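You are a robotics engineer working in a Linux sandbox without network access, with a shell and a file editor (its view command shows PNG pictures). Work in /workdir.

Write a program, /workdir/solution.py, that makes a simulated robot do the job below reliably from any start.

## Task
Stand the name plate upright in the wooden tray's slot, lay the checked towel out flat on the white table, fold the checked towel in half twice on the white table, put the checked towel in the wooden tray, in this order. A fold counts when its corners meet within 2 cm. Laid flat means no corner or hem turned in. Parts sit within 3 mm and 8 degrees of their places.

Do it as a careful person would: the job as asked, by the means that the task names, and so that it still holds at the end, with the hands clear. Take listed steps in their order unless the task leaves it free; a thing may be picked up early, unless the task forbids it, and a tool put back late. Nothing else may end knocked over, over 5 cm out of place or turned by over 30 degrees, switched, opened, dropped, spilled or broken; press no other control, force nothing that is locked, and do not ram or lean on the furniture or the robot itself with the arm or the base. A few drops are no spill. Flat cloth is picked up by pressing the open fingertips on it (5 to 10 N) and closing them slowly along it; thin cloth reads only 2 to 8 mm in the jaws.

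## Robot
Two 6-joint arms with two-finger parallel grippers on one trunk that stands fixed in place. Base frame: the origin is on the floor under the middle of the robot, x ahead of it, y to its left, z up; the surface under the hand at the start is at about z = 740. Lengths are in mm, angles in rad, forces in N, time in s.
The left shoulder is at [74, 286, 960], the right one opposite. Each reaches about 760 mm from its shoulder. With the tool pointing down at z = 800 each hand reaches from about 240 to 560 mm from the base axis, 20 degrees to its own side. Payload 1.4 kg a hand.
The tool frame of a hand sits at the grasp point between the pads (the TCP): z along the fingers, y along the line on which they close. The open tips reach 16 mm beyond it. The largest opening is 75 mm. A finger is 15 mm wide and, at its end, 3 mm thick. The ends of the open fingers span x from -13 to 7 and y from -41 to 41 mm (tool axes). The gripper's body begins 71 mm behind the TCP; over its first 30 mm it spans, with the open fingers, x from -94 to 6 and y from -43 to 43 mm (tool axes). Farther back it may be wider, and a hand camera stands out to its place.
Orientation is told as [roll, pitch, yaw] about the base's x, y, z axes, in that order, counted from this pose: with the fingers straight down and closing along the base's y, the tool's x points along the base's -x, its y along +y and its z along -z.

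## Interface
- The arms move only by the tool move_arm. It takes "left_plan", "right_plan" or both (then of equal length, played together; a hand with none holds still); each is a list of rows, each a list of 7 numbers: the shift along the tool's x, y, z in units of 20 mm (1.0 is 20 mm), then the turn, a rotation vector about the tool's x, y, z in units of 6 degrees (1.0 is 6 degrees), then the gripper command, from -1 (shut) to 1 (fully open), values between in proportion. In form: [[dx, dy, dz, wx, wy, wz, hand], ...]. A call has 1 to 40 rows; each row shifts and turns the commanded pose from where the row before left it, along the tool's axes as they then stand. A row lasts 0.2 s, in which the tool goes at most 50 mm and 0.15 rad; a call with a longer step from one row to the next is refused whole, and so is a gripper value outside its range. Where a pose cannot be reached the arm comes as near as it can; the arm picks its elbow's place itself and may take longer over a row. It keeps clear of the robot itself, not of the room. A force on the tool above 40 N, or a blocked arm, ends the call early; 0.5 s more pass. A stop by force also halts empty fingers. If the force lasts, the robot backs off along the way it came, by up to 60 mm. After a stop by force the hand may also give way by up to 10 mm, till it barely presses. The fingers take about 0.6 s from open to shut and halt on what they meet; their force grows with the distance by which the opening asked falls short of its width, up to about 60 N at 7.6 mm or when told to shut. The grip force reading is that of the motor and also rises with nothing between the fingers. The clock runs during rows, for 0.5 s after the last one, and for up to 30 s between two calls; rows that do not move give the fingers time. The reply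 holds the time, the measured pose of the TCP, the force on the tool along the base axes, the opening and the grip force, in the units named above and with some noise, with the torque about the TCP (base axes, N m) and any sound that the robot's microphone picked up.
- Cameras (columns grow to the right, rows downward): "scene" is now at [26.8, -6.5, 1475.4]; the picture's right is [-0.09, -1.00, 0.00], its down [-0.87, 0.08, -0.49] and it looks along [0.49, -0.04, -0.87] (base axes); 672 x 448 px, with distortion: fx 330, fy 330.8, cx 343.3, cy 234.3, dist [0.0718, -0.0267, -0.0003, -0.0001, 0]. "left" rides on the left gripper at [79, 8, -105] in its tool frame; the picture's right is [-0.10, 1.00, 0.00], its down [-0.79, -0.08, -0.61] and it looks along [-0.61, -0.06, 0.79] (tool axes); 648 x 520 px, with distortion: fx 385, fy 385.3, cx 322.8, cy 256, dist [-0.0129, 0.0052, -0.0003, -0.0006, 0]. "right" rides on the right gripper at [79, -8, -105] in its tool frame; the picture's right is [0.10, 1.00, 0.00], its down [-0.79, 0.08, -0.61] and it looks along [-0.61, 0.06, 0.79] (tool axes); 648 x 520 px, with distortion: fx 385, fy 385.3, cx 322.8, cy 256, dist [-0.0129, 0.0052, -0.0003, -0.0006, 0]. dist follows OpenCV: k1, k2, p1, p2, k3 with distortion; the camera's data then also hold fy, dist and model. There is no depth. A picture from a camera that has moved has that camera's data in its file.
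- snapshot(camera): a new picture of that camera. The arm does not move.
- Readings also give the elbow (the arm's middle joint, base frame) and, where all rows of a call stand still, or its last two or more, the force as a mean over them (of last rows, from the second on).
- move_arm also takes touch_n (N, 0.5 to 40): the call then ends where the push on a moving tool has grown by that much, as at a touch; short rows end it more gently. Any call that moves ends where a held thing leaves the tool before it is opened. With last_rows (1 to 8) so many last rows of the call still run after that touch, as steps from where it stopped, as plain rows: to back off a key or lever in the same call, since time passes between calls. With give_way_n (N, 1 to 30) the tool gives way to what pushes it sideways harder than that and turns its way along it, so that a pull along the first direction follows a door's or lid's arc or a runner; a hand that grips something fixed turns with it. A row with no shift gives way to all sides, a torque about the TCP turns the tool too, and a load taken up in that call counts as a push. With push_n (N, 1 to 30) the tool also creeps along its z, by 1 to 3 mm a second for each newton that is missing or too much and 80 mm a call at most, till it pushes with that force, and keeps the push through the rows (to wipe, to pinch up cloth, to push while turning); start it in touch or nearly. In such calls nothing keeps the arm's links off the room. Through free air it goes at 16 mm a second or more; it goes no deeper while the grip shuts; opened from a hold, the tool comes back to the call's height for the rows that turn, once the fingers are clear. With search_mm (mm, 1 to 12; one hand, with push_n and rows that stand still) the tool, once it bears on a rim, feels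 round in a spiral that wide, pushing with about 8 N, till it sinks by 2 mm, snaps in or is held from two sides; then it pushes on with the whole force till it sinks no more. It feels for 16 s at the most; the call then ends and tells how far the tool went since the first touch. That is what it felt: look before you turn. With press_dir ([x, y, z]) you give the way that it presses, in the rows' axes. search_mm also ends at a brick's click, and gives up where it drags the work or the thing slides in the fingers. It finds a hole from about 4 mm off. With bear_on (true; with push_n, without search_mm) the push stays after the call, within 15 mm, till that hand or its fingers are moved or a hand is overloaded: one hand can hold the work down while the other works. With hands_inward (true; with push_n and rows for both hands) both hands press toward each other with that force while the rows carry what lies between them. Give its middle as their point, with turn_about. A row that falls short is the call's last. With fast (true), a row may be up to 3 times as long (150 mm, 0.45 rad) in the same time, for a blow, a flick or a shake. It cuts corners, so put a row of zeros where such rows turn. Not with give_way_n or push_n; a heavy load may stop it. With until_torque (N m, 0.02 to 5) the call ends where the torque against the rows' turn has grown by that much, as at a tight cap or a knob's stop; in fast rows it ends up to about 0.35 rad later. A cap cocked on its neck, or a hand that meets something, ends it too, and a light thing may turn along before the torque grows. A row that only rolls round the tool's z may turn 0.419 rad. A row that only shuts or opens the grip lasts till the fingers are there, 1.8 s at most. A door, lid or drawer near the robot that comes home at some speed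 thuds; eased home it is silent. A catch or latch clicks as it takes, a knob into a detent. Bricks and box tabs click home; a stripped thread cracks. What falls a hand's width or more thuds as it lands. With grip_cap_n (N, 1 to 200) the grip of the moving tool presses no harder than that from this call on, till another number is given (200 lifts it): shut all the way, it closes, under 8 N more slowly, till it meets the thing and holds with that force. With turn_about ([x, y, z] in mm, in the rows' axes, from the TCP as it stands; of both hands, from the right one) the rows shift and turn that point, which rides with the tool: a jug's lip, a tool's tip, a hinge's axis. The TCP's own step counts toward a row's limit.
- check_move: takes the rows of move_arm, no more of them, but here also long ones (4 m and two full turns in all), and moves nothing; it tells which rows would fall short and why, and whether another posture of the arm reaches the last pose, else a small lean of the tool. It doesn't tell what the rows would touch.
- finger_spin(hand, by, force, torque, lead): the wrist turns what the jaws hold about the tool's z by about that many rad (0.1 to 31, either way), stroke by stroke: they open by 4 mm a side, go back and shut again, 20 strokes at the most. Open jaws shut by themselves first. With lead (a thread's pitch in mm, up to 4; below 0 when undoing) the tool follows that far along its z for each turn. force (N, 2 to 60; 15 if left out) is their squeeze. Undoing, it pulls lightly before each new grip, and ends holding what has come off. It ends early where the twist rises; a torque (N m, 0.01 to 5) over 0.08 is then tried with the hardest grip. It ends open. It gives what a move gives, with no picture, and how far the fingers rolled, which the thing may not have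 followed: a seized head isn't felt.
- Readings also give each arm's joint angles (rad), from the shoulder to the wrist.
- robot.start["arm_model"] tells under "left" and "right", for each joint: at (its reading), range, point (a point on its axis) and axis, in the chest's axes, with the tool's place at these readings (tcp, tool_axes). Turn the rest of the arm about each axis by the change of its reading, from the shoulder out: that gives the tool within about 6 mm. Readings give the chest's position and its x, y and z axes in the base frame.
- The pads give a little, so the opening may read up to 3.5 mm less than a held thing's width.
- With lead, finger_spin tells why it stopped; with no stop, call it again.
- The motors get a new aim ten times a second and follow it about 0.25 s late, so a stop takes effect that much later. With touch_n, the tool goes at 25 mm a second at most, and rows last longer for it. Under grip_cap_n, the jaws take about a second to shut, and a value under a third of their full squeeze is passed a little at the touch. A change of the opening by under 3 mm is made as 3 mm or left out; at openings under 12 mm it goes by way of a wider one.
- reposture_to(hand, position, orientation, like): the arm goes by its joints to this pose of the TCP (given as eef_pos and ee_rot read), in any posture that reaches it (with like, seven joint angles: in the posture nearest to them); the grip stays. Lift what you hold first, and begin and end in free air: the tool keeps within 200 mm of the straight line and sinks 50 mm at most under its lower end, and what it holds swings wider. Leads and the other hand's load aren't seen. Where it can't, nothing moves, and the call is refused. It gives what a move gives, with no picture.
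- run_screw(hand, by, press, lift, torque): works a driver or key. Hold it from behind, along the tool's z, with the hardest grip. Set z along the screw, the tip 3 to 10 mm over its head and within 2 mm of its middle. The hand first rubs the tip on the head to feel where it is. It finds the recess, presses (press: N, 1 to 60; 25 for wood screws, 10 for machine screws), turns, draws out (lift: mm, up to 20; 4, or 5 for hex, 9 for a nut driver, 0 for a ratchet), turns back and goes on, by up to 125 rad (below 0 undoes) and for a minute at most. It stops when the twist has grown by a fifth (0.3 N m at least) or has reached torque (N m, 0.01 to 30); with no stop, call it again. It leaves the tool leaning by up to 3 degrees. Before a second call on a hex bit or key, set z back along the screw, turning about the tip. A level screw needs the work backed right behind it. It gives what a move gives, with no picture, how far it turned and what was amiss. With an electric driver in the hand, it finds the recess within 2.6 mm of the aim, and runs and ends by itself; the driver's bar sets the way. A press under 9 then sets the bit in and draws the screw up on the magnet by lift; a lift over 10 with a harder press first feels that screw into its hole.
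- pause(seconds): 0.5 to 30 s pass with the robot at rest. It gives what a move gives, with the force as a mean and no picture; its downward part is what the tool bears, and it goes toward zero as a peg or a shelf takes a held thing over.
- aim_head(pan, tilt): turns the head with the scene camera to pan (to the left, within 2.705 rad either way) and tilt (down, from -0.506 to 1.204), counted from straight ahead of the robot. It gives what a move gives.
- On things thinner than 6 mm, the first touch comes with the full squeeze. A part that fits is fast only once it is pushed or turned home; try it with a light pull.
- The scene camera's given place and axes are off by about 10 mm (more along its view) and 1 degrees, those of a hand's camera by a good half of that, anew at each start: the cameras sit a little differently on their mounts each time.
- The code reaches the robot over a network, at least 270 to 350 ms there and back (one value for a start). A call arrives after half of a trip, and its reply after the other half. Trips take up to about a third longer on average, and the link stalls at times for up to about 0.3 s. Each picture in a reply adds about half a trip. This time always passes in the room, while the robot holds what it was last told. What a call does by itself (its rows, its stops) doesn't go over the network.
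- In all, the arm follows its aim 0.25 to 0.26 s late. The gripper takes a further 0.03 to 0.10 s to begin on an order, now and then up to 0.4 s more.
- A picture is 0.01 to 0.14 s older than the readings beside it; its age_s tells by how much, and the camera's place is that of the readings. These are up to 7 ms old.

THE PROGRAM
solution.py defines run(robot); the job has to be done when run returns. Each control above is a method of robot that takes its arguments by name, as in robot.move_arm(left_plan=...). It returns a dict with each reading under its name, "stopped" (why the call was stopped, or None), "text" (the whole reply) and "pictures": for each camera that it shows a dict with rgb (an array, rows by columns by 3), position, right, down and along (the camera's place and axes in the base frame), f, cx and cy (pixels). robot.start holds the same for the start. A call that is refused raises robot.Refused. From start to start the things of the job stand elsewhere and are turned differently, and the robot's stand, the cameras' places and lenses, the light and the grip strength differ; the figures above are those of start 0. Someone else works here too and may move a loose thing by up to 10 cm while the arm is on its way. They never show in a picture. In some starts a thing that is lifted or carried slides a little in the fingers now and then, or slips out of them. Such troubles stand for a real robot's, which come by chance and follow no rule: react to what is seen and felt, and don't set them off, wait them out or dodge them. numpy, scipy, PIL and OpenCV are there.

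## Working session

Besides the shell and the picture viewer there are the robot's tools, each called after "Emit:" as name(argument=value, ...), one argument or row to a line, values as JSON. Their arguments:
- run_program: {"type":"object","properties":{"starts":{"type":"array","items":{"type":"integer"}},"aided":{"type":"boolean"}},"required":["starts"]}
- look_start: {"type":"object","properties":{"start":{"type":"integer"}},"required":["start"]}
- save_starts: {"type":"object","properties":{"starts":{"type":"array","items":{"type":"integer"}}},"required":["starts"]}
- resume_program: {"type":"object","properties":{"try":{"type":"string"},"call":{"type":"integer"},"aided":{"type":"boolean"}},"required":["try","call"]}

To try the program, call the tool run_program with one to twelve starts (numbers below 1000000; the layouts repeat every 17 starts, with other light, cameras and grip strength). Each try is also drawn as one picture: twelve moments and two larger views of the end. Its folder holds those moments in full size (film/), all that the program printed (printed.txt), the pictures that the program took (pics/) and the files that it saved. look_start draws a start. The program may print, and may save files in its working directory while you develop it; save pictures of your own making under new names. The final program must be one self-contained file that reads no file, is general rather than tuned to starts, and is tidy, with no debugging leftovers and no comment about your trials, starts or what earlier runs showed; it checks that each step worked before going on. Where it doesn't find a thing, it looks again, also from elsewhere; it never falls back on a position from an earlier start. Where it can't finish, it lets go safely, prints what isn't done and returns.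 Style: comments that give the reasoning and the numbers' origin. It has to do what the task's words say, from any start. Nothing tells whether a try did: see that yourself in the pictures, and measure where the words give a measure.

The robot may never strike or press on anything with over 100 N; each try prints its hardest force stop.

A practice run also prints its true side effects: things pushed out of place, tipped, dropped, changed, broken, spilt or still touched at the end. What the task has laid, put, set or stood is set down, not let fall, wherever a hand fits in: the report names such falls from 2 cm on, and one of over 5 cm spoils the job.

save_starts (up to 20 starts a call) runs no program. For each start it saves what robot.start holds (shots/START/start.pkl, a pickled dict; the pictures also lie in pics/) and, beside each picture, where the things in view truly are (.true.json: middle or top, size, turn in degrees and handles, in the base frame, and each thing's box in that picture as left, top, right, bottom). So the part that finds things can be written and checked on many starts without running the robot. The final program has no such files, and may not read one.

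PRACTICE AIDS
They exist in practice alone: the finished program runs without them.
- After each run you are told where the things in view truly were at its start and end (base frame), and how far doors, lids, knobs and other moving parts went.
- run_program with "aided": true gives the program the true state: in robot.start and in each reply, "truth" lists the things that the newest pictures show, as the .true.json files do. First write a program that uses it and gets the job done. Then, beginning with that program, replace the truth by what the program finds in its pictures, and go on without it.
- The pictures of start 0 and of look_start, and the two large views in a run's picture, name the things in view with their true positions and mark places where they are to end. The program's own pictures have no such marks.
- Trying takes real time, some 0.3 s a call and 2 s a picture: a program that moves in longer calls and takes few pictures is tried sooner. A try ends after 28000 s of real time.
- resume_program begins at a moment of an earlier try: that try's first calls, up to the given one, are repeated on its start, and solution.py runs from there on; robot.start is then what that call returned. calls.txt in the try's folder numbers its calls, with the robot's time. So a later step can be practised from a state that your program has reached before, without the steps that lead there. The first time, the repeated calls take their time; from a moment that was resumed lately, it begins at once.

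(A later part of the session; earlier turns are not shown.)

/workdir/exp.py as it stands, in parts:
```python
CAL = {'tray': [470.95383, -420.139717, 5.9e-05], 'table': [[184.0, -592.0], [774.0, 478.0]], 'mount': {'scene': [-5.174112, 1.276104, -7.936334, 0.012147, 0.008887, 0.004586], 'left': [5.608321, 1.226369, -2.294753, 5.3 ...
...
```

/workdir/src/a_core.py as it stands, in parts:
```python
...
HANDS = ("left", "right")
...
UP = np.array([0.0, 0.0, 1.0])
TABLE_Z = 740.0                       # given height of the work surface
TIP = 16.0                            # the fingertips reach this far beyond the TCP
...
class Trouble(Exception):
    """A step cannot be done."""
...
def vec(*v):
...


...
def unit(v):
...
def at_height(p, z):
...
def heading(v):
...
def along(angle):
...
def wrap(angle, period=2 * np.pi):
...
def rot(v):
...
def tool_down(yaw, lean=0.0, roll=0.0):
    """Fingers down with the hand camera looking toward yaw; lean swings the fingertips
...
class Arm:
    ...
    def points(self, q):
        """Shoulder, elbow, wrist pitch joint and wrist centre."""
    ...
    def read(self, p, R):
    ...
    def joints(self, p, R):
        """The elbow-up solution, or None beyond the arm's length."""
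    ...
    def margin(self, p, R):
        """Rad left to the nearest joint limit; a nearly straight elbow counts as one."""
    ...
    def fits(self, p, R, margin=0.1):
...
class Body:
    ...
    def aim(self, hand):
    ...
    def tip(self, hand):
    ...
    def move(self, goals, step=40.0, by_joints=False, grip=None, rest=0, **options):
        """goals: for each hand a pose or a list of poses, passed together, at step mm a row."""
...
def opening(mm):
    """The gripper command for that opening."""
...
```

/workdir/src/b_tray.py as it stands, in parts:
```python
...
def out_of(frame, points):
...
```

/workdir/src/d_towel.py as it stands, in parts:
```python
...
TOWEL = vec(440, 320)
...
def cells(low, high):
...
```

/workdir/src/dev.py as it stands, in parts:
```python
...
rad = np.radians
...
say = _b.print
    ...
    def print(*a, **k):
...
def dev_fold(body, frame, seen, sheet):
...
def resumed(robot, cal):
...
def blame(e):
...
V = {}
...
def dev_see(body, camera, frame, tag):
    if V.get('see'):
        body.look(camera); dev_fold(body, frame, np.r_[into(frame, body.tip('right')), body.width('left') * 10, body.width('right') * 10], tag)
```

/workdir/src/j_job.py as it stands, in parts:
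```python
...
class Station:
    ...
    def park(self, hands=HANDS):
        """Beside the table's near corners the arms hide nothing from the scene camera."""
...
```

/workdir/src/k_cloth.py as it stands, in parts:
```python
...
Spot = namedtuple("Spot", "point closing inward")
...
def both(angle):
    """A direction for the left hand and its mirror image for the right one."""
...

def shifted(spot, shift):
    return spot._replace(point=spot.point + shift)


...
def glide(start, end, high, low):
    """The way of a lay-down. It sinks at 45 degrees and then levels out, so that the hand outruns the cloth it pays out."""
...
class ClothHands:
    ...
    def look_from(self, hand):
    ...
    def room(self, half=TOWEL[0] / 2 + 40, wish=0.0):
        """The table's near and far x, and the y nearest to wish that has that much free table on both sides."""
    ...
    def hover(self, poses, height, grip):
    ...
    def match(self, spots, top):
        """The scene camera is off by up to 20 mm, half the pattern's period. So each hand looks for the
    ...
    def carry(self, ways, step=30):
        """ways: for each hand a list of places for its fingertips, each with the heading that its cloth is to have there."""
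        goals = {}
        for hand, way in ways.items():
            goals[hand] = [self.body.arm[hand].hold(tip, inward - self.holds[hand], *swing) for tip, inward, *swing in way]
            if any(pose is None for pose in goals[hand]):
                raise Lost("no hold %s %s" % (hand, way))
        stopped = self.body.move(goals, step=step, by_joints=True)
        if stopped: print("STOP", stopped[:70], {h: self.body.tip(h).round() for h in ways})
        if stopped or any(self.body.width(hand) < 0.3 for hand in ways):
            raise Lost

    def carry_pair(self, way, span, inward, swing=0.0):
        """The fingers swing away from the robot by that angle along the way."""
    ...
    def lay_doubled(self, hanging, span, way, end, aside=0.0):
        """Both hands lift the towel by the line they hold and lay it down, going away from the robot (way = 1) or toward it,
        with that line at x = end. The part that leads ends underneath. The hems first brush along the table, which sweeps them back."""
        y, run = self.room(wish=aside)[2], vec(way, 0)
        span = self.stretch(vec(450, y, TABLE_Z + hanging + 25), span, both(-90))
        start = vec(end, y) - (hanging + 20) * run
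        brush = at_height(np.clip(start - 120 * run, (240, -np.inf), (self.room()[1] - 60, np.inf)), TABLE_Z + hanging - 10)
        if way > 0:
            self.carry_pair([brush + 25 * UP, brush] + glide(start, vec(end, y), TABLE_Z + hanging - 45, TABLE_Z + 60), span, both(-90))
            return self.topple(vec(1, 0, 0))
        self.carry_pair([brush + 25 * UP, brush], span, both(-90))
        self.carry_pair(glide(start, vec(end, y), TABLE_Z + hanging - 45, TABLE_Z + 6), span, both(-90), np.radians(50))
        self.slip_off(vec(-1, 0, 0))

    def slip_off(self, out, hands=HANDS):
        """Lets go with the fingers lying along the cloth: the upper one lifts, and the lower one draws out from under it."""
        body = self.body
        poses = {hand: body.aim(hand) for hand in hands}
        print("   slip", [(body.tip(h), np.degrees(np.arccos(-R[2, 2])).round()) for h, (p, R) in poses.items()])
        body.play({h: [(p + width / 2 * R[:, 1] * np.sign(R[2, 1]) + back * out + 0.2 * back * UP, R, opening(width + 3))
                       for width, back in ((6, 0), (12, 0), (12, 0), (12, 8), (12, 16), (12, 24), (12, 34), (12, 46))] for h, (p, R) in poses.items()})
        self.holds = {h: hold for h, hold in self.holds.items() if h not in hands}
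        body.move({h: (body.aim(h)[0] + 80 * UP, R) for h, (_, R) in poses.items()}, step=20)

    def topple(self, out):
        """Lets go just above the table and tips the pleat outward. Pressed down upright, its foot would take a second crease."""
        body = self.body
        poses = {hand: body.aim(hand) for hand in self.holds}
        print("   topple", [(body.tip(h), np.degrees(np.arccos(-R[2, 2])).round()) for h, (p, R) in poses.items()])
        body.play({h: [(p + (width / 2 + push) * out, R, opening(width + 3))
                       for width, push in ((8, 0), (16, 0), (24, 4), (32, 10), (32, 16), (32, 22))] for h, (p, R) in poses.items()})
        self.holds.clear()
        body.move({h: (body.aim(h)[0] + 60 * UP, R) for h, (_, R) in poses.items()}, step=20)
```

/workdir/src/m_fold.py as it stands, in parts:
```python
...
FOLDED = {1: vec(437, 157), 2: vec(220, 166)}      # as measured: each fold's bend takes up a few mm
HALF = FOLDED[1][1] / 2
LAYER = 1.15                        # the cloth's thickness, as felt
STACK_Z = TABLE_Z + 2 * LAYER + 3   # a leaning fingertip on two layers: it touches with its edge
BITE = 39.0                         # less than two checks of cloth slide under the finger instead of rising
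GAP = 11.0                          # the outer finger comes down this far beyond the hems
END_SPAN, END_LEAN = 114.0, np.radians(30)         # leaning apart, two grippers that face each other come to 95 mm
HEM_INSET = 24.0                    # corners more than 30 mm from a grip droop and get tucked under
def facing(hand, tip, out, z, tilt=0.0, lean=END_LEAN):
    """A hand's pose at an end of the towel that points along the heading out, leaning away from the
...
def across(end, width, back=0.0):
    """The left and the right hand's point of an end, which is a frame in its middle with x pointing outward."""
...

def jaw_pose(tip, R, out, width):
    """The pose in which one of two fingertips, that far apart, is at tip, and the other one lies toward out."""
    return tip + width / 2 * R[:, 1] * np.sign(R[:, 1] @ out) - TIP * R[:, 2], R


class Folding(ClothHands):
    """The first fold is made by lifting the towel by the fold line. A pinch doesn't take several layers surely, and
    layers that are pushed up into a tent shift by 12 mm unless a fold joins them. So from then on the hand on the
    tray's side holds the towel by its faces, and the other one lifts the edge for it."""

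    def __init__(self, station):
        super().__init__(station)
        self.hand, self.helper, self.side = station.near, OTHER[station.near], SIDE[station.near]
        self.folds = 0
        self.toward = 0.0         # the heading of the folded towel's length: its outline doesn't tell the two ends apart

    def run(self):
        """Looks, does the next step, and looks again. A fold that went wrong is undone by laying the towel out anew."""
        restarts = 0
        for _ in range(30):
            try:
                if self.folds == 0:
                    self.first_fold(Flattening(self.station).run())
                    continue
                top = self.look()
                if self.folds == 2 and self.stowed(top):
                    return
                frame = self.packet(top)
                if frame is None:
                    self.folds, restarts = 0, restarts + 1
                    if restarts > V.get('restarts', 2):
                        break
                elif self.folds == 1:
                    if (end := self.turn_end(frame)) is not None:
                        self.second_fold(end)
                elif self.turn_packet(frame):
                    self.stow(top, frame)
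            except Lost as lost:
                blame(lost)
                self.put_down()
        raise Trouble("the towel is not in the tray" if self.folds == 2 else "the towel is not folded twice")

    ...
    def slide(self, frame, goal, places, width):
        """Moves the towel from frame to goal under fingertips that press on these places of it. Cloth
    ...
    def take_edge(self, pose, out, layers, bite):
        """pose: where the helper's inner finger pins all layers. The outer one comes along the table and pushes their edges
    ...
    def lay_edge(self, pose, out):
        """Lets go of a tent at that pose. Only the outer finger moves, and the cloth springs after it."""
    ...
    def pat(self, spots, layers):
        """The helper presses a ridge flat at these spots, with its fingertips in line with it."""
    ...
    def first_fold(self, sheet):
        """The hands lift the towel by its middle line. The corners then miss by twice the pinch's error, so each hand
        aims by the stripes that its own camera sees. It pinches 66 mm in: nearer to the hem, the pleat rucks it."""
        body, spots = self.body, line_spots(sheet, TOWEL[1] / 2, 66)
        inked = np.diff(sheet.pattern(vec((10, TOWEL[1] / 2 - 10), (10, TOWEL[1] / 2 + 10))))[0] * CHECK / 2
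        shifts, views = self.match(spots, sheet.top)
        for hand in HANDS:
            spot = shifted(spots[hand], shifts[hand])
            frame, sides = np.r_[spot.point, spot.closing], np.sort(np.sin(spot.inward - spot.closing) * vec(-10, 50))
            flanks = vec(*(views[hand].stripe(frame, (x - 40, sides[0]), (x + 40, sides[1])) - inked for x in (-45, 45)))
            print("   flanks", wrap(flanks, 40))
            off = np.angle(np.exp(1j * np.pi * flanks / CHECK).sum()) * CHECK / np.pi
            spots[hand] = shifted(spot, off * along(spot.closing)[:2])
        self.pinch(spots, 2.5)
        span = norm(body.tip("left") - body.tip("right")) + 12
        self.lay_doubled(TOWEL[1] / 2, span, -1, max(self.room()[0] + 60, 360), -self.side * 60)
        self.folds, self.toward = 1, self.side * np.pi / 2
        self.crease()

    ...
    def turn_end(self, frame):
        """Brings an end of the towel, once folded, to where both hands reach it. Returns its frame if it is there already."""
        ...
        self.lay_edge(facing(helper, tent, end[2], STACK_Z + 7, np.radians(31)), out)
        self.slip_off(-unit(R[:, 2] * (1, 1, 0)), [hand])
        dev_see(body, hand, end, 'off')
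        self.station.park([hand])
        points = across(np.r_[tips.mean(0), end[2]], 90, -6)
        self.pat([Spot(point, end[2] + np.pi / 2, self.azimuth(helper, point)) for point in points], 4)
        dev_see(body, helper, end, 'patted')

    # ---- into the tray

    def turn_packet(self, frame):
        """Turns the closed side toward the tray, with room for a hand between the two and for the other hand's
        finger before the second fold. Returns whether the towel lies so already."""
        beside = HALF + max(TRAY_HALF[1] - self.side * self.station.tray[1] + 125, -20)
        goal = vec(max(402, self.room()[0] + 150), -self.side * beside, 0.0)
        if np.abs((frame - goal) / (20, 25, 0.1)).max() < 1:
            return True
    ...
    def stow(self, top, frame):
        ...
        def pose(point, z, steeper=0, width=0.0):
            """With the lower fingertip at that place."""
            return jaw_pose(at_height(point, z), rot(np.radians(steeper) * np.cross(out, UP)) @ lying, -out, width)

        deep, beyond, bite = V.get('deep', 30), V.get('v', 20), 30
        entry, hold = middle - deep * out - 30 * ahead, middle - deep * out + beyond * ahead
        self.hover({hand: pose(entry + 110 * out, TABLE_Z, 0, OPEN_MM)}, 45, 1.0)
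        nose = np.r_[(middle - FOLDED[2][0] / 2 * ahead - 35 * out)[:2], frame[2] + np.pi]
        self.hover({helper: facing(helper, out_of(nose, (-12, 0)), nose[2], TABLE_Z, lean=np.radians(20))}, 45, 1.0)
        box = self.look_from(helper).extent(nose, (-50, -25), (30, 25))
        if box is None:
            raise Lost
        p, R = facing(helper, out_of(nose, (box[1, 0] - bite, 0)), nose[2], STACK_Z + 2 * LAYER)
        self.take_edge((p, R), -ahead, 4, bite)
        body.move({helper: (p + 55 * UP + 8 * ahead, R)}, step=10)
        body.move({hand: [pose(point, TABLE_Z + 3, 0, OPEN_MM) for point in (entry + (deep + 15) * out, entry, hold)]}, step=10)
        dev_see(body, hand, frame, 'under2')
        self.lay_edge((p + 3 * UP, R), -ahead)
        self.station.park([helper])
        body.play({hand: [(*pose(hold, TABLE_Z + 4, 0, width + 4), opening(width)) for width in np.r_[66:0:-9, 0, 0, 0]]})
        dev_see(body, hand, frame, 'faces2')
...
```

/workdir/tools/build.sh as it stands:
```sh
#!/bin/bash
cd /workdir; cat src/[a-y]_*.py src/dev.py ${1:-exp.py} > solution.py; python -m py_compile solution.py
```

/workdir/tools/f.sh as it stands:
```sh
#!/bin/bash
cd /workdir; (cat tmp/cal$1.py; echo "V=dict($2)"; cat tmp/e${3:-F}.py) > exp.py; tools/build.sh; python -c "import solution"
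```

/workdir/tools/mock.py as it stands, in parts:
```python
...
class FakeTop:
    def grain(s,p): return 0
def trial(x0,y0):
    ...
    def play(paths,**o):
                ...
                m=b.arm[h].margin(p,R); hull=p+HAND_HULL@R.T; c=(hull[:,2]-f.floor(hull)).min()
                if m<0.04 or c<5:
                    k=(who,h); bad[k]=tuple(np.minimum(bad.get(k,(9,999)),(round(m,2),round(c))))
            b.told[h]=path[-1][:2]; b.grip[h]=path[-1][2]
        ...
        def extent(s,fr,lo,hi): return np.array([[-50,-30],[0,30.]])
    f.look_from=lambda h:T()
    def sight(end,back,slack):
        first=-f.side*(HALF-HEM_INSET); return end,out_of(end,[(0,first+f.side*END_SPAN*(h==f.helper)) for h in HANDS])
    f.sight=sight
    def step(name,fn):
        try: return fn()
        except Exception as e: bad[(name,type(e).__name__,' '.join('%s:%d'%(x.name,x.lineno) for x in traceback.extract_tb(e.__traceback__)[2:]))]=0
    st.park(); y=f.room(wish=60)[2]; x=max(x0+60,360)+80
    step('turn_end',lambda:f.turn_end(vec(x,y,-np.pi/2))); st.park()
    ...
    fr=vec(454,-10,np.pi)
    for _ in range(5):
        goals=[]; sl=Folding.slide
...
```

```bash
cd /workdir; python - <<'E'
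s=open('src/m_fold.py').read()
a=s.index('END_SPAN, END_LEAN'); b=s.index('def jaw_pose')
s=s[:a]+'''HOLD = vec(24, 28)                  # from the end and from the hems: corners over 30 mm from a grip droop and get tucked under
SPAN = 109.0                        # between the two hands at an end, which leaves 20 mm to the first fold
SKEW = 82                           # of the fingers to the towel's length, in degrees: the wrist's roll ends near 90


def upright(tip, yaw, lean=0.0, tilt=vec(0, 0, 0)):
    """The pose with the fingertips at tip; lean is in degrees, and tilt swings the fingertips along it by its length."""
    R = rot(np.cross(tilt, UP)) @ tool_down(yaw, np.radians(lean))
    return tip - TIP * R[:, 2], R


class End(namedtuple("End", "corner length width")):
    """The end of the towel, once folded, that is turned over: its open corner and the directions from there along it and across."""

    def at(self, length, width, height):
        return at_height(self.corner + length * self.length + width * self.width, TABLE_Z + height)

    def side_on(self, turn, dip, skew):
        """The axes of a hand that holds the open corner by its faces. Its fingers lie skew to the towel's length and dip
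        toward what was the underside; turn takes the end from lying through hanging (90) to lying turned over. In degrees."""
        turn, dip, skew = np.radians((turn, dip, skew))
        z, x = self.width * np.sin(skew) + self.length * np.cos(skew), self.length * np.sin(skew) - self.width * np.cos(skew)
        return rot(turn * np.cross(UP, self.length)) @ rot(dip * np.cross(UP, z)) @ np.c_[x, np.cross(z, x), z]


'''+s[b:]
a=s.index('        self.lay_doubled(TOWEL[1] / 2, span, -1'); b=s.index('    # ---- into the tray')
s=s[:a]+'''        self.lay_doubled(TOWEL[1] / 2, span, 1, max(self.room()[0] + 195, 480), -self.side * 60)
        self.folds, self.toward, self.creased = 1, -self.side * np.pi / 2, False

    def crease(self, frame, top):
        """A fold that isn't pressed stands up by a check, and that flange would kink in the second fold."""
        spots = [Spot(out_of(frame, (x, self.side * (FOLDED[1][1] / 2 - 9))), frame[2], frame[2] + self.side * np.pi / 2)
                 for x in np.linspace(-180, 180, 6)]
        shift = self.match({self.helper: spots[2]._replace(closing=frame[2])}, top)[0][self.helper]
        self.pat([shifted(spot, shift) for spot in spots], 2)
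        self.creased = True

    # ---- the second fold

    def place_strip(self, frame):
        """Brings the end on the tray's side to where both hands reach it all the way over. Returns whether it is there already."""
        (near, right), (_, left) = self.station.table
        heading_ = -self.side * np.radians(102)
        corner = vec(max(385, near + 105), -self.side * min(-10, (left if self.side < 0 else -right) - 470), heading_)
        goal = np.r_[out_of(corner, FOLDED[1] / 2 * (1, self.side)), heading_]
        if np.abs((frame - goal) / (18, 22, 0.07)).max() < 1:
            return True
        self.slide(frame, goal, {self.hand: (-135, 0), self.helper: (115, 0)}, 0)

    def sight(self, frame, outward, back, slack):
        """frame lies in the middle of an end, with x along the towel's length: into the towel or (outward = 1) out of it.
        Each hand's camera finds the corner on its side. Returns the open corner as an End, and the closed one."""
        views, sides = {hand: self.look_from(hand) for hand in HANDS}, {self.hand: -self.side, self.helper: self.side}
        for reach in (slack, 18):
            turns = [wrap(close.grain(out_of(frame, (-25 * outward, 50 * sides[hand]))) - frame[2], np.pi / 2) for hand, close in views.items()]
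            frame, corners = frame + (0, 0, np.mean(turns)), []
            for hand, side in sides.items():
                box = views[hand].extent(frame, *np.sort([vec(-back, HALF - 45 - reach / 2), vec(0, HALF) + reach + 8] * vec(outward, side), 0))
                if box is None:
                    raise Lost
                corners.append(vec(box[int(outward > 0), 0], box[int(side > 0), 1]))
            shift, run, corners = np.mean(corners, 0), corners[1] - corners[0], out_of(frame, corners)
            print("   end", shift, run, np.degrees(turns), *corners)
            if np.abs(shift).max() > reach + 4 or abs(run[0]) > 25 or abs(self.side * run[1] - FOLDED[1][1]) > 25:
                raise Lost
            frame = np.r_[corners.mean(0), frame[2]]
        dev_fold(self.body, np.r_[corners[0], frame[2]], run, 'sight')
        return End(at_height(corners[0], 0), along(frame[2]), along(frame[2] + self.side * np.pi / 2)), run[0] / abs(run[1])

    def helper_pose(self, end, tip, tilt=0, lean=0):
        """The helper's pose with its jaws closing along the towel's length. It leans away from the robot, and tilts
        away from its shoulder, as wished or as far as its reach needs."""
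        grid = cells((0, -3), (15, 5)).reshape(-1, 2) * 5
        for angle, leaning in grid[np.argsort(((grid - (tilt, lean)) ** 2) @ (1 if tilt else 99, 2), kind="stable")]:
            pose = upright(tip, heading(end.width), leaning, -np.radians(angle) * end.length)
            if self.body.arm[self.helper].fits(*pose, 0.12) and self.body.arm[self.helper].margin(pose[0] + 55 * UP * (not tilt), pose[1]) > 0.05:
                return pose
        raise OutOfReach

    def hand_pose(self, end, tip, turn, skew=SKEW, width=4):
        """The pose of the hand that holds the faces, with its lower fingertip at tip. Near the table it dips by 35 degrees,
        for its body's sake."""
        grid = cells((-6, -3), (7, 8)).reshape(-1, 2) * 3
        cos = np.cos(np.radians(turn))
        for more, askew in grid[np.argsort((grid ** 2) @ (1, 2), kind="stable")]:
            R = end.side_on(turn, 35 * np.sign(cos) * abs(cos) ** 0.6 + more, skew + askew)
            pose = jaw_pose(tip, R, UP, width * abs(cos))
            if self.body.arm[self.hand].fits(*pose, 0.12):
                return pose
        raise OutOfReach

    def second_fold(self, frame):
        """Both hands turn one end over onto the other. No open corner hangs free meanwhile: one that
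        does gets tucked under as it lands."""
        frame = np.r_[out_of(frame, (-FOLDED[1][0] / 2, 0)), frame[2]]
        end = End(at_height(out_of(frame, (0, -self.side * FOLDED[1][1] / 2)), 0), along(frame[2]), along(frame[2] + self.side * np.pi / 2))
        self.hover({self.hand: self.hand_pose(end, end.at(-35, -25, 50), 0, 70, 42),
                    self.helper: self.helper_pose(end, end.at(20, 145, 60))}, 0, opening(42))
        end, slant = self.sight(frame, -1, 70, 30)
        try:
            self.take_end(end, slant)
            end, slant = self.turn_over(end)
            self.folds = 2
        finally:
            if self.holds:
                self.land(end, slant)

    def take_end(self, end, slant):
        """The helper lifts the end near its open side, and the other hand slips a finger into the arch
        that this makes. Then the helper lets go, and takes the closed side in a tent."""
        body, hand, helper, wide = self.body, self.hand, self.helper, 42

        def lying(length, width, height, skew=70):
            return self.hand_pose(end, end.at(length, width, height), 0, skew, wide)

        p, R = self.helper_pose(end, end.at(BITE + 58 * slant, 58, STACK), lean=-10)
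        body.move({helper: (p + 45 * UP, R)}, step=20)
        self.take_edge((p, R), -end.length, 2, BITE)
        body.move({helper: (p + 52 * UP + 10 * end.length, R), hand: lying(-35, -30, 15)}, step=10)
        body.move({hand: [lying(63, -27, 8), lying(63, -12, 4), lying(63, HOLD[1], 4)]}, step=10, rest=1)      # where the arch is highest
        dev_see(body, hand, end, 'under')
        self.lay_edge((p + 36 * UP + 4 * end.length, R), -end.length)
        tent = self.helper_pose(end, end.at(BITE + (HOLD[1] + SPAN) * slant, HOLD[1] + SPAN, STACK))
        body.move({helper: (tent[0] + 60 * UP, tent[1]), hand: lying(HOLD[0], HOLD[1] + 2, 5, SKEW)}, step=8)
        body.play({hand: [(*self.hand_pose(end, end.at(HOLD[0], HOLD[1] + 2, 6), 0, SKEW, width + 3), opening(width))
                          for width in np.r_[wide - 8:0:-8, 0, 0, 0]]})
        self.holds[hand] = 0.0
        dev_see(body, hand, end, 'faces')
        if body.width(hand) < 0.5:
            raise Lost
        self.take_edge(tent, -end.length, 2, BITE)

    def carry_end(self, end, way, step, slant=0.0):
        """way: how far along the towel the open corner's hold is, its height, by how much it is turned, and the helper's tilt."""
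        body, goals = self.body, {self.hand: [], self.helper: []}
        for length, height, turn, tilt in way:
            # Lying, the tent's foot is farther from the end than the other hand's hold; hanging, it is lower.
            foot = (BITE - HOLD[0]) * along(np.radians(turn))
            goals[self.hand].append(self.hand_pose(end, end.at(length, HOLD[1], height), turn))
            goals[self.helper].append(self.helper_pose(end, end.at(length + foot[0] + SPAN * slant, HOLD[1] + SPAN, height - foot[1]), tilt))
        stopped = body.move(goals, step=step)
        print("   w", [body.width(hand) for hand in HANDS], stopped)
        if stopped or min(body.width(hand) for hand in HANDS) < 0.5:
            raise Lost

    def turn_over(self, end):
        """The hands don't reach across the whole length, so they first drag the other end toward them. Returns that end
        as seen from just above it."""
        def arc(goal, short):
            """A little above the diagonal on which the upper half would hang straight down."""
            return [(goal - d, STACK + 8 + 190 * (d / 200) ** 0.7, 180 - 90 * (d / 200) ** 0.6, 45 - 10 * (d > 40)) for d in short]

        goal = V.get('goal', 165)
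        self.carry_end(end, [(HOLD[0], 28, 12, 5), (HOLD[0] - 8, 80, 38, 15)], 10)
        self.carry_end(end, [(-25, 165, 58, 30), (goal - 251, 225, 72, 40)], 16)
        dev_see(self.body, 'scene', end, 'hang')
        self.carry_end(end, [(goal - 225, 215, 82, 40)] + arc(goal, (195, 160, 120, 85, 55)), 14)
        dev_see(self.body, 'scene', end, 'arc')
        end, slant = self.sight(np.r_[end.at(goal + HOLD[0], FOLDED[1][1] / 2, 0)[:2], heading(end.length)], 1, 45, 35)
        self.carry_end(end, arc(-HOLD[0] - V.get('short', 2), (30, 12)), 10, slant)
        return end, slant

    def land(self, end, slant):
        """The tent's outer half is left folded back. The helper strokes it out while the other hand still holds on."""
        body, hand, helper, short = self.body, self.hand, self.helper, V.get('short', 2)
        foot = end.at(-BITE - short + (HOLD[1] + SPAN) * slant, HOLD[1] + SPAN, STACK + 5)
        pose, tent = self.hand_pose(end, end.at(-HOLD[0] - short, HOLD[1], STACK + 3), 180), self.helper_pose(end, foot, 45)
        body.move({hand: pose, helper: tent}, step=10, rest=1)
        dev_see(body, hand, end, 'low')
        self.lay_edge(tent, -end.length)
        p, R = self.helper_pose(end, foot)
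        body.move({helper: (p + 35 * UP - 14 * end.length, R)}, step=14, grip=-1.0)
        dev_see(body, helper, end, 'flap')
        body.move({helper: [(p + up * UP + on * end.length, R) for on, up in ((-14, 2), (26, 2), (26, -14), (26, 45))]}, step=8)
        dev_see(body, helper, end, 'stroked')
        self.slip_off(-unit(pose[1][:, 2] * (1, 1, 0)), [hand])
        dev_see(body, hand, end, 'off')
        self.toward = heading(end.length)

'''+s[b:]
s=s.replace('''STACK_Z = TABLE_Z + 2 * LAYER + 3   # a leaning fingertip on two layers: it touches with its edge''','''STACK = 2 * LAYER + 2               # a leaning fingertip on two layers: it touches with its edge''')
s=s.replace('''                    if (end := self.turn_end(frame)) is not None:
                        self.second_fold(end)''','''                    if self.place_strip(frame):
                        self.second_fold(frame) if self.creased else self.crease(frame, top)''')
s=s.replace("        self.folds = 0\n","        self.folds, self.creased = 0, False\n")
s=s.replace("facing(helper, out_of(nose, (-12, 0)), nose[2], TABLE_Z, lean=np.radians(20))","upright(at_height(out_of(nose, (-12, 0)), TABLE_Z), nose[2] - side * np.pi / 2, 20)")
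s=s.replace("facing(helper, out_of(nose, (box[1, 0] - bite, 0)), nose[2], STACK_Z + 2 * LAYER)","upright(at_height(out_of(nose, (box[1, 0] - bite, 0)), TABLE_Z + STACK + 2 * LAYER + 1), nose[2] - side * np.pi / 2, 30)")
open('src/m_fold.py','w').write(s)

s=open('src/k_cloth.py').read()
s=s.replace('''        if way > 0:
            self.carry_pair([brush + 25 * UP, brush] + glide(start, vec(end, y), TABLE_Z + hanging - 45, TABLE_Z + 60), span, both(-90))
''','''        if way > 0:
            course = [vec(max(end - back, 240), y, TABLE_Z + hanging - down) for back, down in ((hanging + 80, -15), (hanging + 80, 12), (hanging + 25, 24))]
            self.carry_pair(course + [course[-1] + s * vec(hanging + 25, 0, -s ** 0.25 * (hanging - 84)) for s in (0.25, 0.5, 0.75, 1)], span, both(-90))
''')
open('src/k_cloth.py','w').write(s)
s=open('src/dev.py').read()
s=s.replace('''    if V.get('see'):
''','''    if V.get('see'):
        if isinstance(frame, End): frame = np.r_[frame.corner[:2], heading(frame.length)]
''')
open('src/dev.py','w').write(s)
s=open('tools/mock.py').read()
a=s.index("    def sight(end"); b=s.index("    def step(")
s=s[:a]+'''    def sight(fr,outward,back,slack):
        return End(at_height(out_of(fr,(0,-f.side*78)),0),along(fr[2]),along(fr[2]+f.side*np.pi/2)),0.0
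    f.sight=sight
'''+s[b:]
a=s.index("    st.park(); y=f.room"); b=s.index("    for _ in range(5):")
s=s[:a]+'''    st.park(); y=f.room(wish=60)[2]; x=max(x0+195,480)-22; goals=[]
    f.slide=lambda a,g,p,w:(goals.append(g),Folding.slide(f,a,g,p,w))
    step('place',lambda:f.place_strip(vec(x,y,np.pi/2))); st.park(); g=goals[0]
    step('crease',lambda:f.crease(g,None)); st.park()
    for dx,dy,da in ((0,0,0),)+(((17,-20,-4),(17,20,4),(-17,20,-4),(-17,-20,4)) if len(sys.argv)>1 else ()):
        step('second%d%d'%(dx,dy),lambda:f.second_fold(g+(dx,dy,np.radians(da)))); st.park()
    fr=np.r_[out_of(g,(-140,0)),g[2]]
'''+s[b:]
s=s.replace("if m<0.04 or c<5:","q=b.arm[h].joints(p,R); P=np.array(b.arm[h].points(q)[2:]) if q is not None else np.ones((1,3))*999; d=np.hypot(np.maximum(P[:,0]-160,0),np.maximum(np.abs(P[:,2]-872)-22,0)).min()\n                if m<0.04 or c<5 or d<40:").replace("bad.get(k,(9,999)),(round(m,2),round(c))","bad.get(k,(9,999,999)),(round(m,2),round(c),round(d))")
open('tools/mock.py','w').write(s)
E
python tools/mock.py 1
```

```text
185 -308 [402.   58.5   0. ] {('take_edge:2050', 'left'): (-1.0, 95.0, 332.0), ('second00', 'OutOfReach', 'second_fold:2173 take_end:2190 take_edge:2051 <lambda>:27 pressed:1479'): 0, ('<lambda>:27', 'left'): (0.02, 90.0, 328.0), ('land:2240', 'right'): (0.7, -3.0, 91.0), ('land:2240', 'left'): (-1.0, 102.0, 365.0), ('second17-20', 'OutOfReach', 'second_fold:2173 take_end:2203 take_edge:2051 <lambda>:27 pressed:1479'): 0, ('second1720', 'OutOfReach', 'second_fold:2173 take_end:2190 take_edge:2051 <lambda>:27 pressed:1479'): 0, ('take_end:2191', 'right'): (0.31, 41.0, 37.0), ('take_end:2192', 'right'): (0.15, 32.0, 36.0), ('land:2244', 'left'): (-0.05, 127.0, 340.0), ('land:2246', 'left'): (-0.02, 107.0, 336.0), ('slip_off:1628',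 'right'): (0.67, 32.0, 33.0), ('slip_off:1631', 'right'): (0.67, 52.0, 33.0), ('second-1720', 'OutOfReach', 'second_fold:2173 take_end:2203 take_edge:2051 <lambda>:27 pressed:1479'): 0, ('second-17-20', 'OutOfReach', 'second_fold:2173 take_end:2190 take_edge:2051 <lambda>:27 pressed:1479'): 0, ('stow:2307', 'right'): (0.82, 5.0, 275.0)}
285 -308 [435.   58.5   0. ] {('take_edge:2050', 'left'): (-1.0, 104.0, 336.0), ('<lambda>:27', 'left'): (-0.1, 60.0, 332.0), ('take_edge:2055', 'left'): (-0.02, 59.0, 331.0), ('lay_edge:2069', 'left'): (-0.07, 167.0, 353.0), ('take_end:2196', 'left'): (-0.06, 161.0, 354.0), ('land:2240', 'right'): (0.72, -3.0, 109.0), ('land:2240', 'left'): (-1.0, 96.0, 372.0), ('second00', 'OutOfReach', 'second_fold:2173 take_end:2203 take_edge:2051 <lambda>:27 pressed:1479'): 0, ('second17-20', 'OutOfReach', 'second_fold:2173 take_end:2203 take_edge:2051 <lambda>:27 pressed:1479'): 0, ('second1720', 'OutOfReach', 'second_fold:2173 take_end:2203 take_edge:2051 <lambda>:27 pressed:1479'): 0, ('take_end:2191', 'right'): (0.32, 41.0, 40.0), ('take_end:2192', 'right'): (0.16, 34.0, 39.0), ('slip_off:1628', 'right'): (0.28, 28.0, 12.0), ('slip_off:1631', 'right'): (0.29, 52.0, 12.0), ('second-17-20', 'OutOfReach', 'second_fold:2173 take_end:2190 take_edge:2051 <lambda>:27 pressed:1479'): 0, ('stow:2307', 'right'): (0.28, 5.0, 370.0)}
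135 -308 [402.   58.5   0. ] {('take_edge:2050', 'left'): (-1.0, 95.0, 332.0), ('second00', 'OutOfReach', 'second_fold:2173 take_end:2190 take_edge:2051 <lambda>:27 pressed:1479'): 0, ('<lambda>:27', 'left'): (0.02, 90.0, 328.0), ('land:2240', 'right'): (0.7, -3.0, 91.0), ('land:2240', 'left'): (-1.0, 102.0, 365.0), ('second17-20', 'OutOfReach', 'second_fold:2173 take_end:2203 take_edge:2051 <lambda>:27 pressed:1479'): 0, ('second1720', 'OutOfReach', 'second_fold:2173 take_end:2190 take_edge:2051 <lambda>:27 pressed:1479'): 0, ('take_end:2191', 'right'): (0.31, 41.0, 37.0), ('take_end:2192', 'right'): (0.15, 32.0, 36.0), ('land:2244', 'left'): (-0.05, 127.0, 340.0), ('land:2246', 'left'): (-0.02, 107.0, 336.0), ('slip_off:1628', 'right'): (0.67, 32.0, 33.0), ('slip_off:1631', 'right'): (0.67, 52.0, 33.0), ('second-1720', 'OutOfReach', 'second_fold:2173 take_end:2203 take_edge:2051 <lambda>:27 pressed:1479'): 0, ('second-17-20', 'OutOfReach', 'second_fold:2173 take_end:2190 take_edge:2051 <lambda>:27 pressed:1479'): 0, ('stow:2307', 'right'): (0.81, 5.0, 226.0)}
185 -158 [402.   58.5   0. ] {('take_edge:2050', 'left'): (-1.0, 95.0, 332.0), ('second00', 'OutOfReach', 'second_fold:2173 take_end:2190 take_edge:2051 <lambda>:27 pressed:1479'): 0, ('<lambda>:27', 'left'): (0.02, 90.0, 328.0), ('land:2240', 'right'): (0.7, -3.0, 91.0), ('land:2240', 'left'): (-1.0, 102.0, 365.0), ('second17-20', 'OutOfReach', 'second_fold:2173 take_end:2203 take_edge:2051 <lambda>:27 pressed:1479'): 0, ('second1720', 'OutOfReach', 'second_fold:2173 take_end:2190 take_edge:2051 <lambda>:27 pressed:1479'): 0, ('take_end:2191', 'right'): (0.31, 41.0, 37.0), ('take_end:2192', 'right'): (0.15, 32.0, 36.0), ('land:2244', 'left'): (-0.05, 127.0, 340.0), ('land:2246', 'left'): (-0.02, 107.0, 336.0), ('slip_off:1628',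 'right'): (0.67, 32.0, 33.0), ('slip_off:1631', 'right'): (0.67, 52.0, 33.0), ('second-1720', 'OutOfReach', 'second_fold:2173 take_end:2203 take_edge:2051 <lambda>:27 pressed:1479'): 0, ('second-17-20', 'OutOfReach', 'second_fold:2173 take_end:2190 take_edge:2051 <lambda>:27 pressed:1479'): 0, ('stow:2307', 'right'): (0.93, 5.0, 263.0)}
285 -158 [435.   58.5   0. ] {('take_edge:2050', 'left'): (-1.0, 104.0, 336.0), ('<lambda>:27', 'left'): (-0.1, 60.0, 332.0), ('take_edge:2055', 'left'): (-0.02, 59.0, 331.0), ('lay_edge:2069', 'left'): (-0.07, 167.0, 353.0), ('take_end:2196', 'left'): (-0.06, 161.0, 354.0), ('land:2240', 'right'): (0.72, -3.0, 109.0), ('land:2240', 'left'): (-1.0, 96.0, 372.0), ('second00', 'OutOfReach', 'second_fold:2173 take_end:2203 take_edge:2051 <lambda>:27 pressed:1479'): 0, ('second17-20', 'OutOfReach', 'second_fold:2173 take_end:2203 take_edge:2051 <lambda>:27 pressed:1479'): 0, ('second1720', 'OutOfReach', 'second_fold:2173 take_end:2203 take_edge:2051 <lambda>:27 pressed:1479'): 0, ('take_end:2191', 'right'): (0.32, 41.0, 40.0), ('take_end:2192', 'right'): (0.16, 34.0, 39.0), ('slip_off:1628', 'right'): (0.28, 28.0, 12.0), ('slip_off:1631', 'right'): (0.29, 52.0, 12.0), ('second-17-20', 'OutOfReach', 'second_fold:2173 take_end:2190 take_edge:2051 <lambda>:27 pressed:1479'): 0, ('stow:2307', 'right'): (0.87, 5.0, 354.0)}
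235 -358 [402.   58.5   0. ] {('take_edge:2050', 'left'): (-1.0, 101.0, 316.0), ('second00', 'OutOfReach', 'second_fold:2173 take_end:2190 take_edge:2051 <lambda>:27 pressed:1479'): 0, ('<lambda>:27', 'left'): (-0.07, 66.0, 311.0), ('take_edge:2055', 'left'): (0.0, 65.0, 311.0), ('land:2240', 'right'): (0.61, -3.0, 88.0), ('land:2240', 'left'): (-1.0, 97.0, 352.0), ('second17-20', 'OutOfReach', 'second_fold:2173 take_end:2203 take_edge:2051 <lambda>:27 pressed:1479'): 0, ('second1720', 'OutOfReach', 'second_fold:2173 take_end:2190 take_edge:2051 <lambda>:27 pressed:1479'): 0, ('take_end:2191', 'right'): (0.23, 41.0, 33.0), ('take_end:2192', 'right'): (0.18, 32.0, 33.0), ('lay_edge:2069', 'left'): (-0.01, 169.0, 348.0), ('take_end:2196', 'left'): (0.02, 168.0, 350.0), ('land:2244', 'left'): (-0.13, 122.0, 338.0), ('land:2246', 'left'): (-0.09, 89.0, 332.0), ('slip_off:1628', 'right'): (0.69, 32.0, 33.0), ('slip_off:1631', 'right'): (0.69, 52.0, 33.0), ('second-1720', 'OutOfReach', 'second_fold:2173 take_end:2203 take_edge:2051 <lambda>:27 pressed:1479'): 0, ('second-17-20', 'OutOfReach', 'second_fold:2173 take_end:2190 take_edge:2051 <lambda>:27 pressed:1479'): 0, ('stow:2307', 'right'): (0.39, 5.0, 325.0)}
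135 -158 [402.   58.5   0. ] {('take_edge:2050', 'left'): (-1.0, 95.0, 332.0), ('second00', 'OutOfReach', 'second_fold:2173 take_end:2190 take_edge:2051 <lambda>:27 pressed:1479'): 0, ('<lambda>:27', 'left'): (0.02, 90.0, 328.0), ('land:2240', 'right'): (0.72, -1.0, 91.0), ('land:2240', 'left'): (-1.0, 102.0, 365.0), ('second17-20', 'OutOfReach', 'second_fold:2173 take_end:2203 take_edge:2051 <lambda>:27 pressed:1479'): 0, ('second1720', 'OutOfReach', 'second_fold:2173 take_end:2190 take_edge:2051 <lambda>:27 pressed:1479'): 0, ('take_end:2192', 'right'): (0.15, 32.0, 36.0), ('land:2244', 'left'): (-0.05, 127.0, 340.0), ('land:2246', 'left'): (-0.02, 107.0, 336.0), ('slip_off:1628', 'right'): (0.67, 32.0, 33.0), ('slip_off:1631', 'right'): (0.67, 52.0, 33.0), ('second-1720', 'OutOfReach', 'second_fold:2173 take_end:2203 take_edge:2051 <lambda>:27 pressed:1479'): 0, ('second-17-20', 'OutOfReach', 'second_fold:2173 take_end:2190 take_edge:2051 <lambda>:27 pressed:1479'): 0, ('stow:2307', 'right'): (0.86, 5.0, 219.0)}
```

```bash
cd /workdir; python - <<'E'
s=open('src/m_fold.py').read()
s=s.replace('''            if self.body.arm[self.helper].fits(*pose, 0.12) and self.body.arm[self.helper].margin(pose[0] + 55 * UP * (not tilt), pose[1]) > 0.05:
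''','''            spare = 0 if tilt else 45 * UP - 40 * end.length        # to come down from above with the jaws open
            if all(self.body.arm[self.helper].fits(pose[0] + off, pose[1], 0.12) for off in (0, spare)):
''')
s=s.replace('''        try:
            self.take_end(end, slant)
            end, slant = self.turn_over(end)
            self.folds = 2
        finally:
            if self.holds:
                self.land(end, slant)
''','''        try:
            self.take_end(end, slant)
        except Lost:
            if self.hand in self.holds:
                self.slip_off(-end.width, [self.hand])
            raise
        self.land(*self.turn_over(end))
''')
s=s.replace('''        if stopped or min(body.width(hand) for hand in HANDS) < 0.5:
            raise Lost

    def turn_over''','''        if stopped:
            raise Lost

    def turn_over''')
s=s.replace('''        end, slant = self.sight(np.r_[end.at(goal + HOLD[0], FOLDED[1][1] / 2, 0)[:2], heading(end.length)], 1, 45, 35)
''','''        end, slant = end._replace(corner=end.at(goal + HOLD[0], 0, 0)), 0.0
        try:
            end, slant = self.sight(np.r_[end.at(0, FOLDED[1][1] / 2, 0)[:2], heading(end.length)], 1, 45, 35)
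            self.folds = 2
        except Lost:
            self.folds = 0
''')
s=s.replace("corner = vec(max(385, near + 105)","corner = vec(max(392, near + 105)")
open('src/m_fold.py','w').write(s)
E
python tools/mock.py 1 | cut -c1-900; ls tmp/cal*.py
```

```text
185 -308 [402.   58.5   0. ] {('slip_off:1628', 'right'): (0.27, 28.0, 14.0), ('slip_off:1631', 'right'): (0.29, 52.0, 14.0), ('stow:2313', 'right'): (0.82, 5.0, 275.0)}
285 -308 [435.   58.5   0. ] {('slip_off:1628', 'right'): (0.27, 28.0, 14.0), ('slip_off:1631', 'right'): (0.29, 52.0, 14.0), ('stow:2313', 'right'): (0.28, 5.0, 370.0)}
135 -308 [402.   58.5   0. ] {('slip_off:1628', 'right'): (0.27, 28.0, 14.0), ('slip_off:1631', 'right'): (0.29, 52.0, 14.0), ('stow:2313', 'right'): (0.81, 5.0, 226.0)}
185 -158 [402.   58.5   0. ] {('slip_off:1628', 'right'): (0.27, 28.0, 14.0), ('slip_off:1631', 'right'): (0.29, 52.0, 14.0), ('take_end:2192', 'right'): (0.43, -11.0, 109.0), ('stow:2313', 'right'): (0.93, 5.0, 263.0)}
285 -158 [435.   58.5   0. ] {('slip_off:1628', 'right'): (0.27, 28.0, 14.0), ('slip_off:1631', 'right'): (0.29, 52.0, 14.0), ('stow:2313', 'right'): (0.87, 5.0, 354.0)}
235 -358 [402.   58.5   0. ] {('slip_off:1628', 'right'): (0.6, 28.0, 14.0), ('slip_off:1631', 'right'): (0.61, 52.0, 14.0), ('take_end:2192', 'right'): (0.26, 41.0, 37.0), ('take_end:2193', 'right'): (0.2, 34.0, 37.0), ('stow:2313', 'right'): (0.39, 5.0, 325.0)}
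135 -158 [402.   58.5   0. ] {('slip_off:1628', 'right'): (0.27, 28.0, 14.0), ('slip_off:1631', 'right'): (0.29, 52.0, 14.0), ('stow:2313', 'right'): (0.86, 5.0, 219.0)}
tmp/cal.py
tmp/cal0.py
tmp/cal11.py
tmp/cal16.py
tmp/cal2.py
tmp/cal3.py
tmp/cal4.py
tmp/cal52_4.py
tmp/cal57_5.py
tmp/cal6.py
```

```bash
cd /workdir; python - <<'E'
s=open('src/k_cloth.py').read()
a=s.index('        poses = {hand: body.aim(hand) for hand in hands}\n        print("   slip"'); b=s.index('    def topple')
s=s[:a]+'''        strokes = {hand: [] for hand in hands}
        for hand, stroke in strokes.items():
            p, R = body.aim(hand)
            for width, back in ((6, 0), (12, 0), (12, 0), (12, 8), (12, 16), (12, 24), (12, 32), (12, 40)):
                axes = rot(np.radians(0.45 * back) * np.cross(out, UP)) @ R         # steeper, or the wrist would meet the stand
                stroke.append((*jaw_pose(p + TIP * R[:, 2] + back * (out + 0.2 * UP), axes, UP, width), opening(width + 3)))
            self.holds.pop(hand, None)
        body.play(strokes)
        body.move({h: (stroke[-1][0] + 80 * UP, stroke[-1][1]) for h, stroke in strokes.items()}, step=20)

'''+s[b:]
m=open('src/m_fold.py').read()
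a=m.index('def jaw_pose'); b=m.index('class Folding')
jp=m[a:b]; m=m[:a]+m[b:]
s=s.replace('def shifted(',jp+'def shifted(')
m=m.replace("hand: lying(-35, -30, 15)","hand: lying(-25, -30, 28)")
open('src/k_cloth.py','w').write(s); open('src/m_fold.py','w').write(m)
E
python tools/mock.py 1 | cut -c1-500
cat > tmp/eF.py <<'E'
def run(robot):
    r,s=resumed(robot,CAL); f=Folding(s); b=s.body
    f.folds,f.toward,f.creased=V.get('folds',0),rad(V.get('toward',90)),V.get('creased',False)
    if V.get('stop'):
        def halt(*a): raise Trouble('halt')
        setattr(f,V['stop'],halt)
    try: f.run()
    except Exception as e: blame(e); say('not done', repr(e))
    say(V,''.join(l for l in open('log.txt') if 'offset' not in l and 'level' not in l and 'nick' not in l).replace('  ',' ')[-6000:])
E
tools/f.sh 57_5 "see=1,restarts=0,stop='turn_packet'"
```

```text
185 -308 [402.   58.5   0. ] {('slip_off:1638', 'right'): (-0.01, 60.0, 63.0), ('slip_off:1639', 'right'): (-1.0, 80.0, 69.0), ('stow:2316', 'right'): (0.82, 5.0, 275.0)}
285 -308 [435.   58.5   0. ] {('slip_off:1638', 'right'): (-0.01, 60.0, 63.0), ('slip_off:1639', 'right'): (-1.0, 80.0, 69.0), ('stow:2316', 'right'): (0.28, 5.0, 370.0)}
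135 -308 [402.   58.5   0. ] {('slip_off:1638', 'right'): (-0.01, 60.0, 63.0), ('slip_off:1639', 'right'): (-1.0, 80.0, 69.0), ('stow:2316', 'right'): (0.81, 5.0, 226.0)}
185 -158 [402.   58.5   0. ] {('slip_off:1638', 'right'): (-0.01, 60.0, 63.0), ('slip_off:1639', 'right'): (-1.0, 80.0, 69.0), ('take_end:2195', 'right'): (0.38, 2.0, 95.0), ('stow:2316', 'right'): (0.93, 5.0, 263.0)}
285 -158 [435.   58.5   0. ] {('slip_off:1638', 'right'): (-0.01, 60.0, 63.0), ('slip_off:1639', 'right'): (-1.0, 80.0, 69.0), ('stow:2316', 'right'): (0.87, 5.0, 354.0)}
235 -358 [402.   58.5   0. ] {('take_end:2196', 'right'): (0.2, 34.0, 37.0), ('stow:2316', 'right'): (0.39, 5.0, 325.0)}
135 -158 [402.   58.5   0. ] {('slip_off:1638', 'right'): (-0.01, 60.0, 63.0), ('slip_off:1639', 'right'): (-1.0, 80.0, 69.0), ('stow:2316', 'right'): (0.86, 5.0, 219.0)}
```

Emit:
resume_program(
  try="057_start5",
  call=123,
  aided=true,
)

```text
start 5: the program ran to its end; ended at 484 s after 98 calls; force stops 0; side effects: none; picture: runs/142_start5/film.png
truly, at the start (base frame, mm): name plate middle [238.0, -357.0, 768.0], turned -58.0 degrees; checked towel middle [447.0, 238.0, 759.0], its own corners [[408.0, 245.0, 741.0], [339.0, 164.0, 770.0], [445.0, 144.0, 741.0], [608.0, 287.0, 741.0]], 30% lying open; white table top [480.0, -55.0, 740.0], turned -90.0 degrees; linen tray top [470.0, -420.0, 746.0], turned -90.0 degrees; wooden tray middle [461.0, -420.0, 755.0], turned -90.0 degrees
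truly, at the end (base frame, mm): name plate middle [238.0, -357.0, 768.0], turned -58.0 degrees; checked towel middle [408.0, 94.0, 744.0], its own corners [[301.0, 172.0, 742.0], [299.0, 166.0, 741.0], [288.0, 134.0, 746.0], [292.0, 132.0, 742.0]], 28% lying open; white table top [480.0, -55.0, 740.0], turned -90.0 degrees; linen tray top [470.0, -420.0, 746.0], turned -90.0 degrees; wooden tray middle [461.0, -420.0, 755.0], turned -90.0 degrees
,87,3 210,84,0 z [1, 3, 1, 15] 15 gaps [7, 7, 431, 433, 437, 428]
#49 t391 FOLD [428. 212.] 103.0 [435. 165.] packet1 true -221,80,0 -218,87,1 215,86,3 210,83,0 z [0, 3, 1, 13] 13 gaps [7, 7, 431, 434, 437, 429]
  end [-2.8 -1. ] [ -9.4 -158.8] [0. 1.5] [400.2 -17.8] [556.7 10.8]
  end [-0.1 0.1] [ -9.2 -159. ] [-0.9 0.6] [400. -17.7] [556.7 10.6]
#52 t397 FOLD [400. -18.] 104.0 [ -9. -159.] sight true -3,1,0 -1,8,1 433,3,3 427,0,0 z [0, 3, 1, 13] 13 gaps [7, 7, 431, 434, 437, 429]
  miss [ 3.1 0.3 -0. ]
#58 edge 6.6 [ 9.1 -13.1 -1.2]
#61 t416 FOLD [400. -18.] 104.0 [ 68. -37. 66. 421.] under true 8,-52,35 6,-39,42 422,3,3 417,1,0 z [1, 3, 42, 59] 70 gaps [14, 5, 413, 419, 418, 415]
#67 t426 FOLD [400. -18.] 104.0 [ 24. -33. 308. 27.] faces true -18,-17,17 -15,-18,17 421,4,3 416,2,0 z [1, 3, 17, 5] 22 gaps [4, 5, 436, 437, 441, 432]
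  miss [ 0.4 -1.3 0. ]
#75 edge 9.0 [ 7.3 -14.2  0.7]
  w [9.0, 2.7] False
  w [9.4, 2.7] False
#78 t446 FOLD [400. -18.] 104.0 [-83. -29. 94. 27.] hang true -86,-17,262 -84,-18,260 179,28,3 175,27,0 z [1, 3, 249, 203] 262 gaps [3, 5, 373, 371, 374, 370]
  w [9.4, 2.7] False
#80 t452 FOLD [400. -18.] 104.0 [108. -29. 94. 27.] arc true 132,-22,119 131,-17,117 179,28,3 175,27,0 z [1, 3, 5, 9] 119 gaps [5, 5, 136, 132, 135, 132]
  end [-6.8 23.2] [ -20.6 -148.9] [-2.4 -3. ] [335.5 169.4] [485.6 177.3]
  end [0.2 0.6] [ -21.6 -149.3] [-0.1 1.4] [334.6 169.1] [485.2 177.8]
#82 t452 FOLD [335. 169.] 102.0 [ -22. -149.] sight true -62,-44,119 -64,-39,117 -17,8,3 -22,7,0 z [1, 3, 5, 9] 119 gaps [6, 5, 135, 132, 135, 132]
  w [9.4, 3.1] False
#85 t458 FOLD [335. 169.] 102.0 [-27. -33. 94. 31.] low true 0,-27,30 5,-23,15 -15,8,3 -19,7,1 z [1, 3, 10, 1] 30 gaps [16, 4, 49, 40, 47, 42]
#90 t466 FOLD [335. 169.] 102.0 [-27. -32.  0. 31.] flap true 11,-25,15 5,-21,14 -14,8,3 -18,7,0 z [0, 3, 9, 15] 19 gaps [6, 5, 46, 38, 44, 40]
#92 t471 FOLD [335. 169.] 102.0 [-26. -32.  0. 31.] stroked true 11,-26,19 6,-21,15 -17,10,2 -21,8,0 z [0, 2, 10, 15] 20 gaps [8, 5, 51, 41, 49, 43]
#95 t476 FOLD [335. 169.] 102.0 [-24.  5.  0. 152.] off true 9,32,1 4,35,0 -25,52,5 -27,49,1 z [0, 5, 11, 15] 20 gaps [6, 6, 41, 34, 40, 34]
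 settle r 21 0.5
#98 t483 FOLD [ 470. -422.] -0.0 [0. 0.] stowed? true -171,593,1 -173,587,0 -183,554,5 -179,552,1 z [0, 5, 11, 15] 20 gaps [6, 6, 41, 34, 40, 34]
#98 t483 FOLD [412. 93.] 115.0 [224. 172.] packet2 true 118,66,1 114,71,0 89,94,5 86,92,1 z [0, 5, 11, 15] 20 gaps [6, 6, 41, 34, 40, 34]
Trouble run:2002 halt:2465 halt
```

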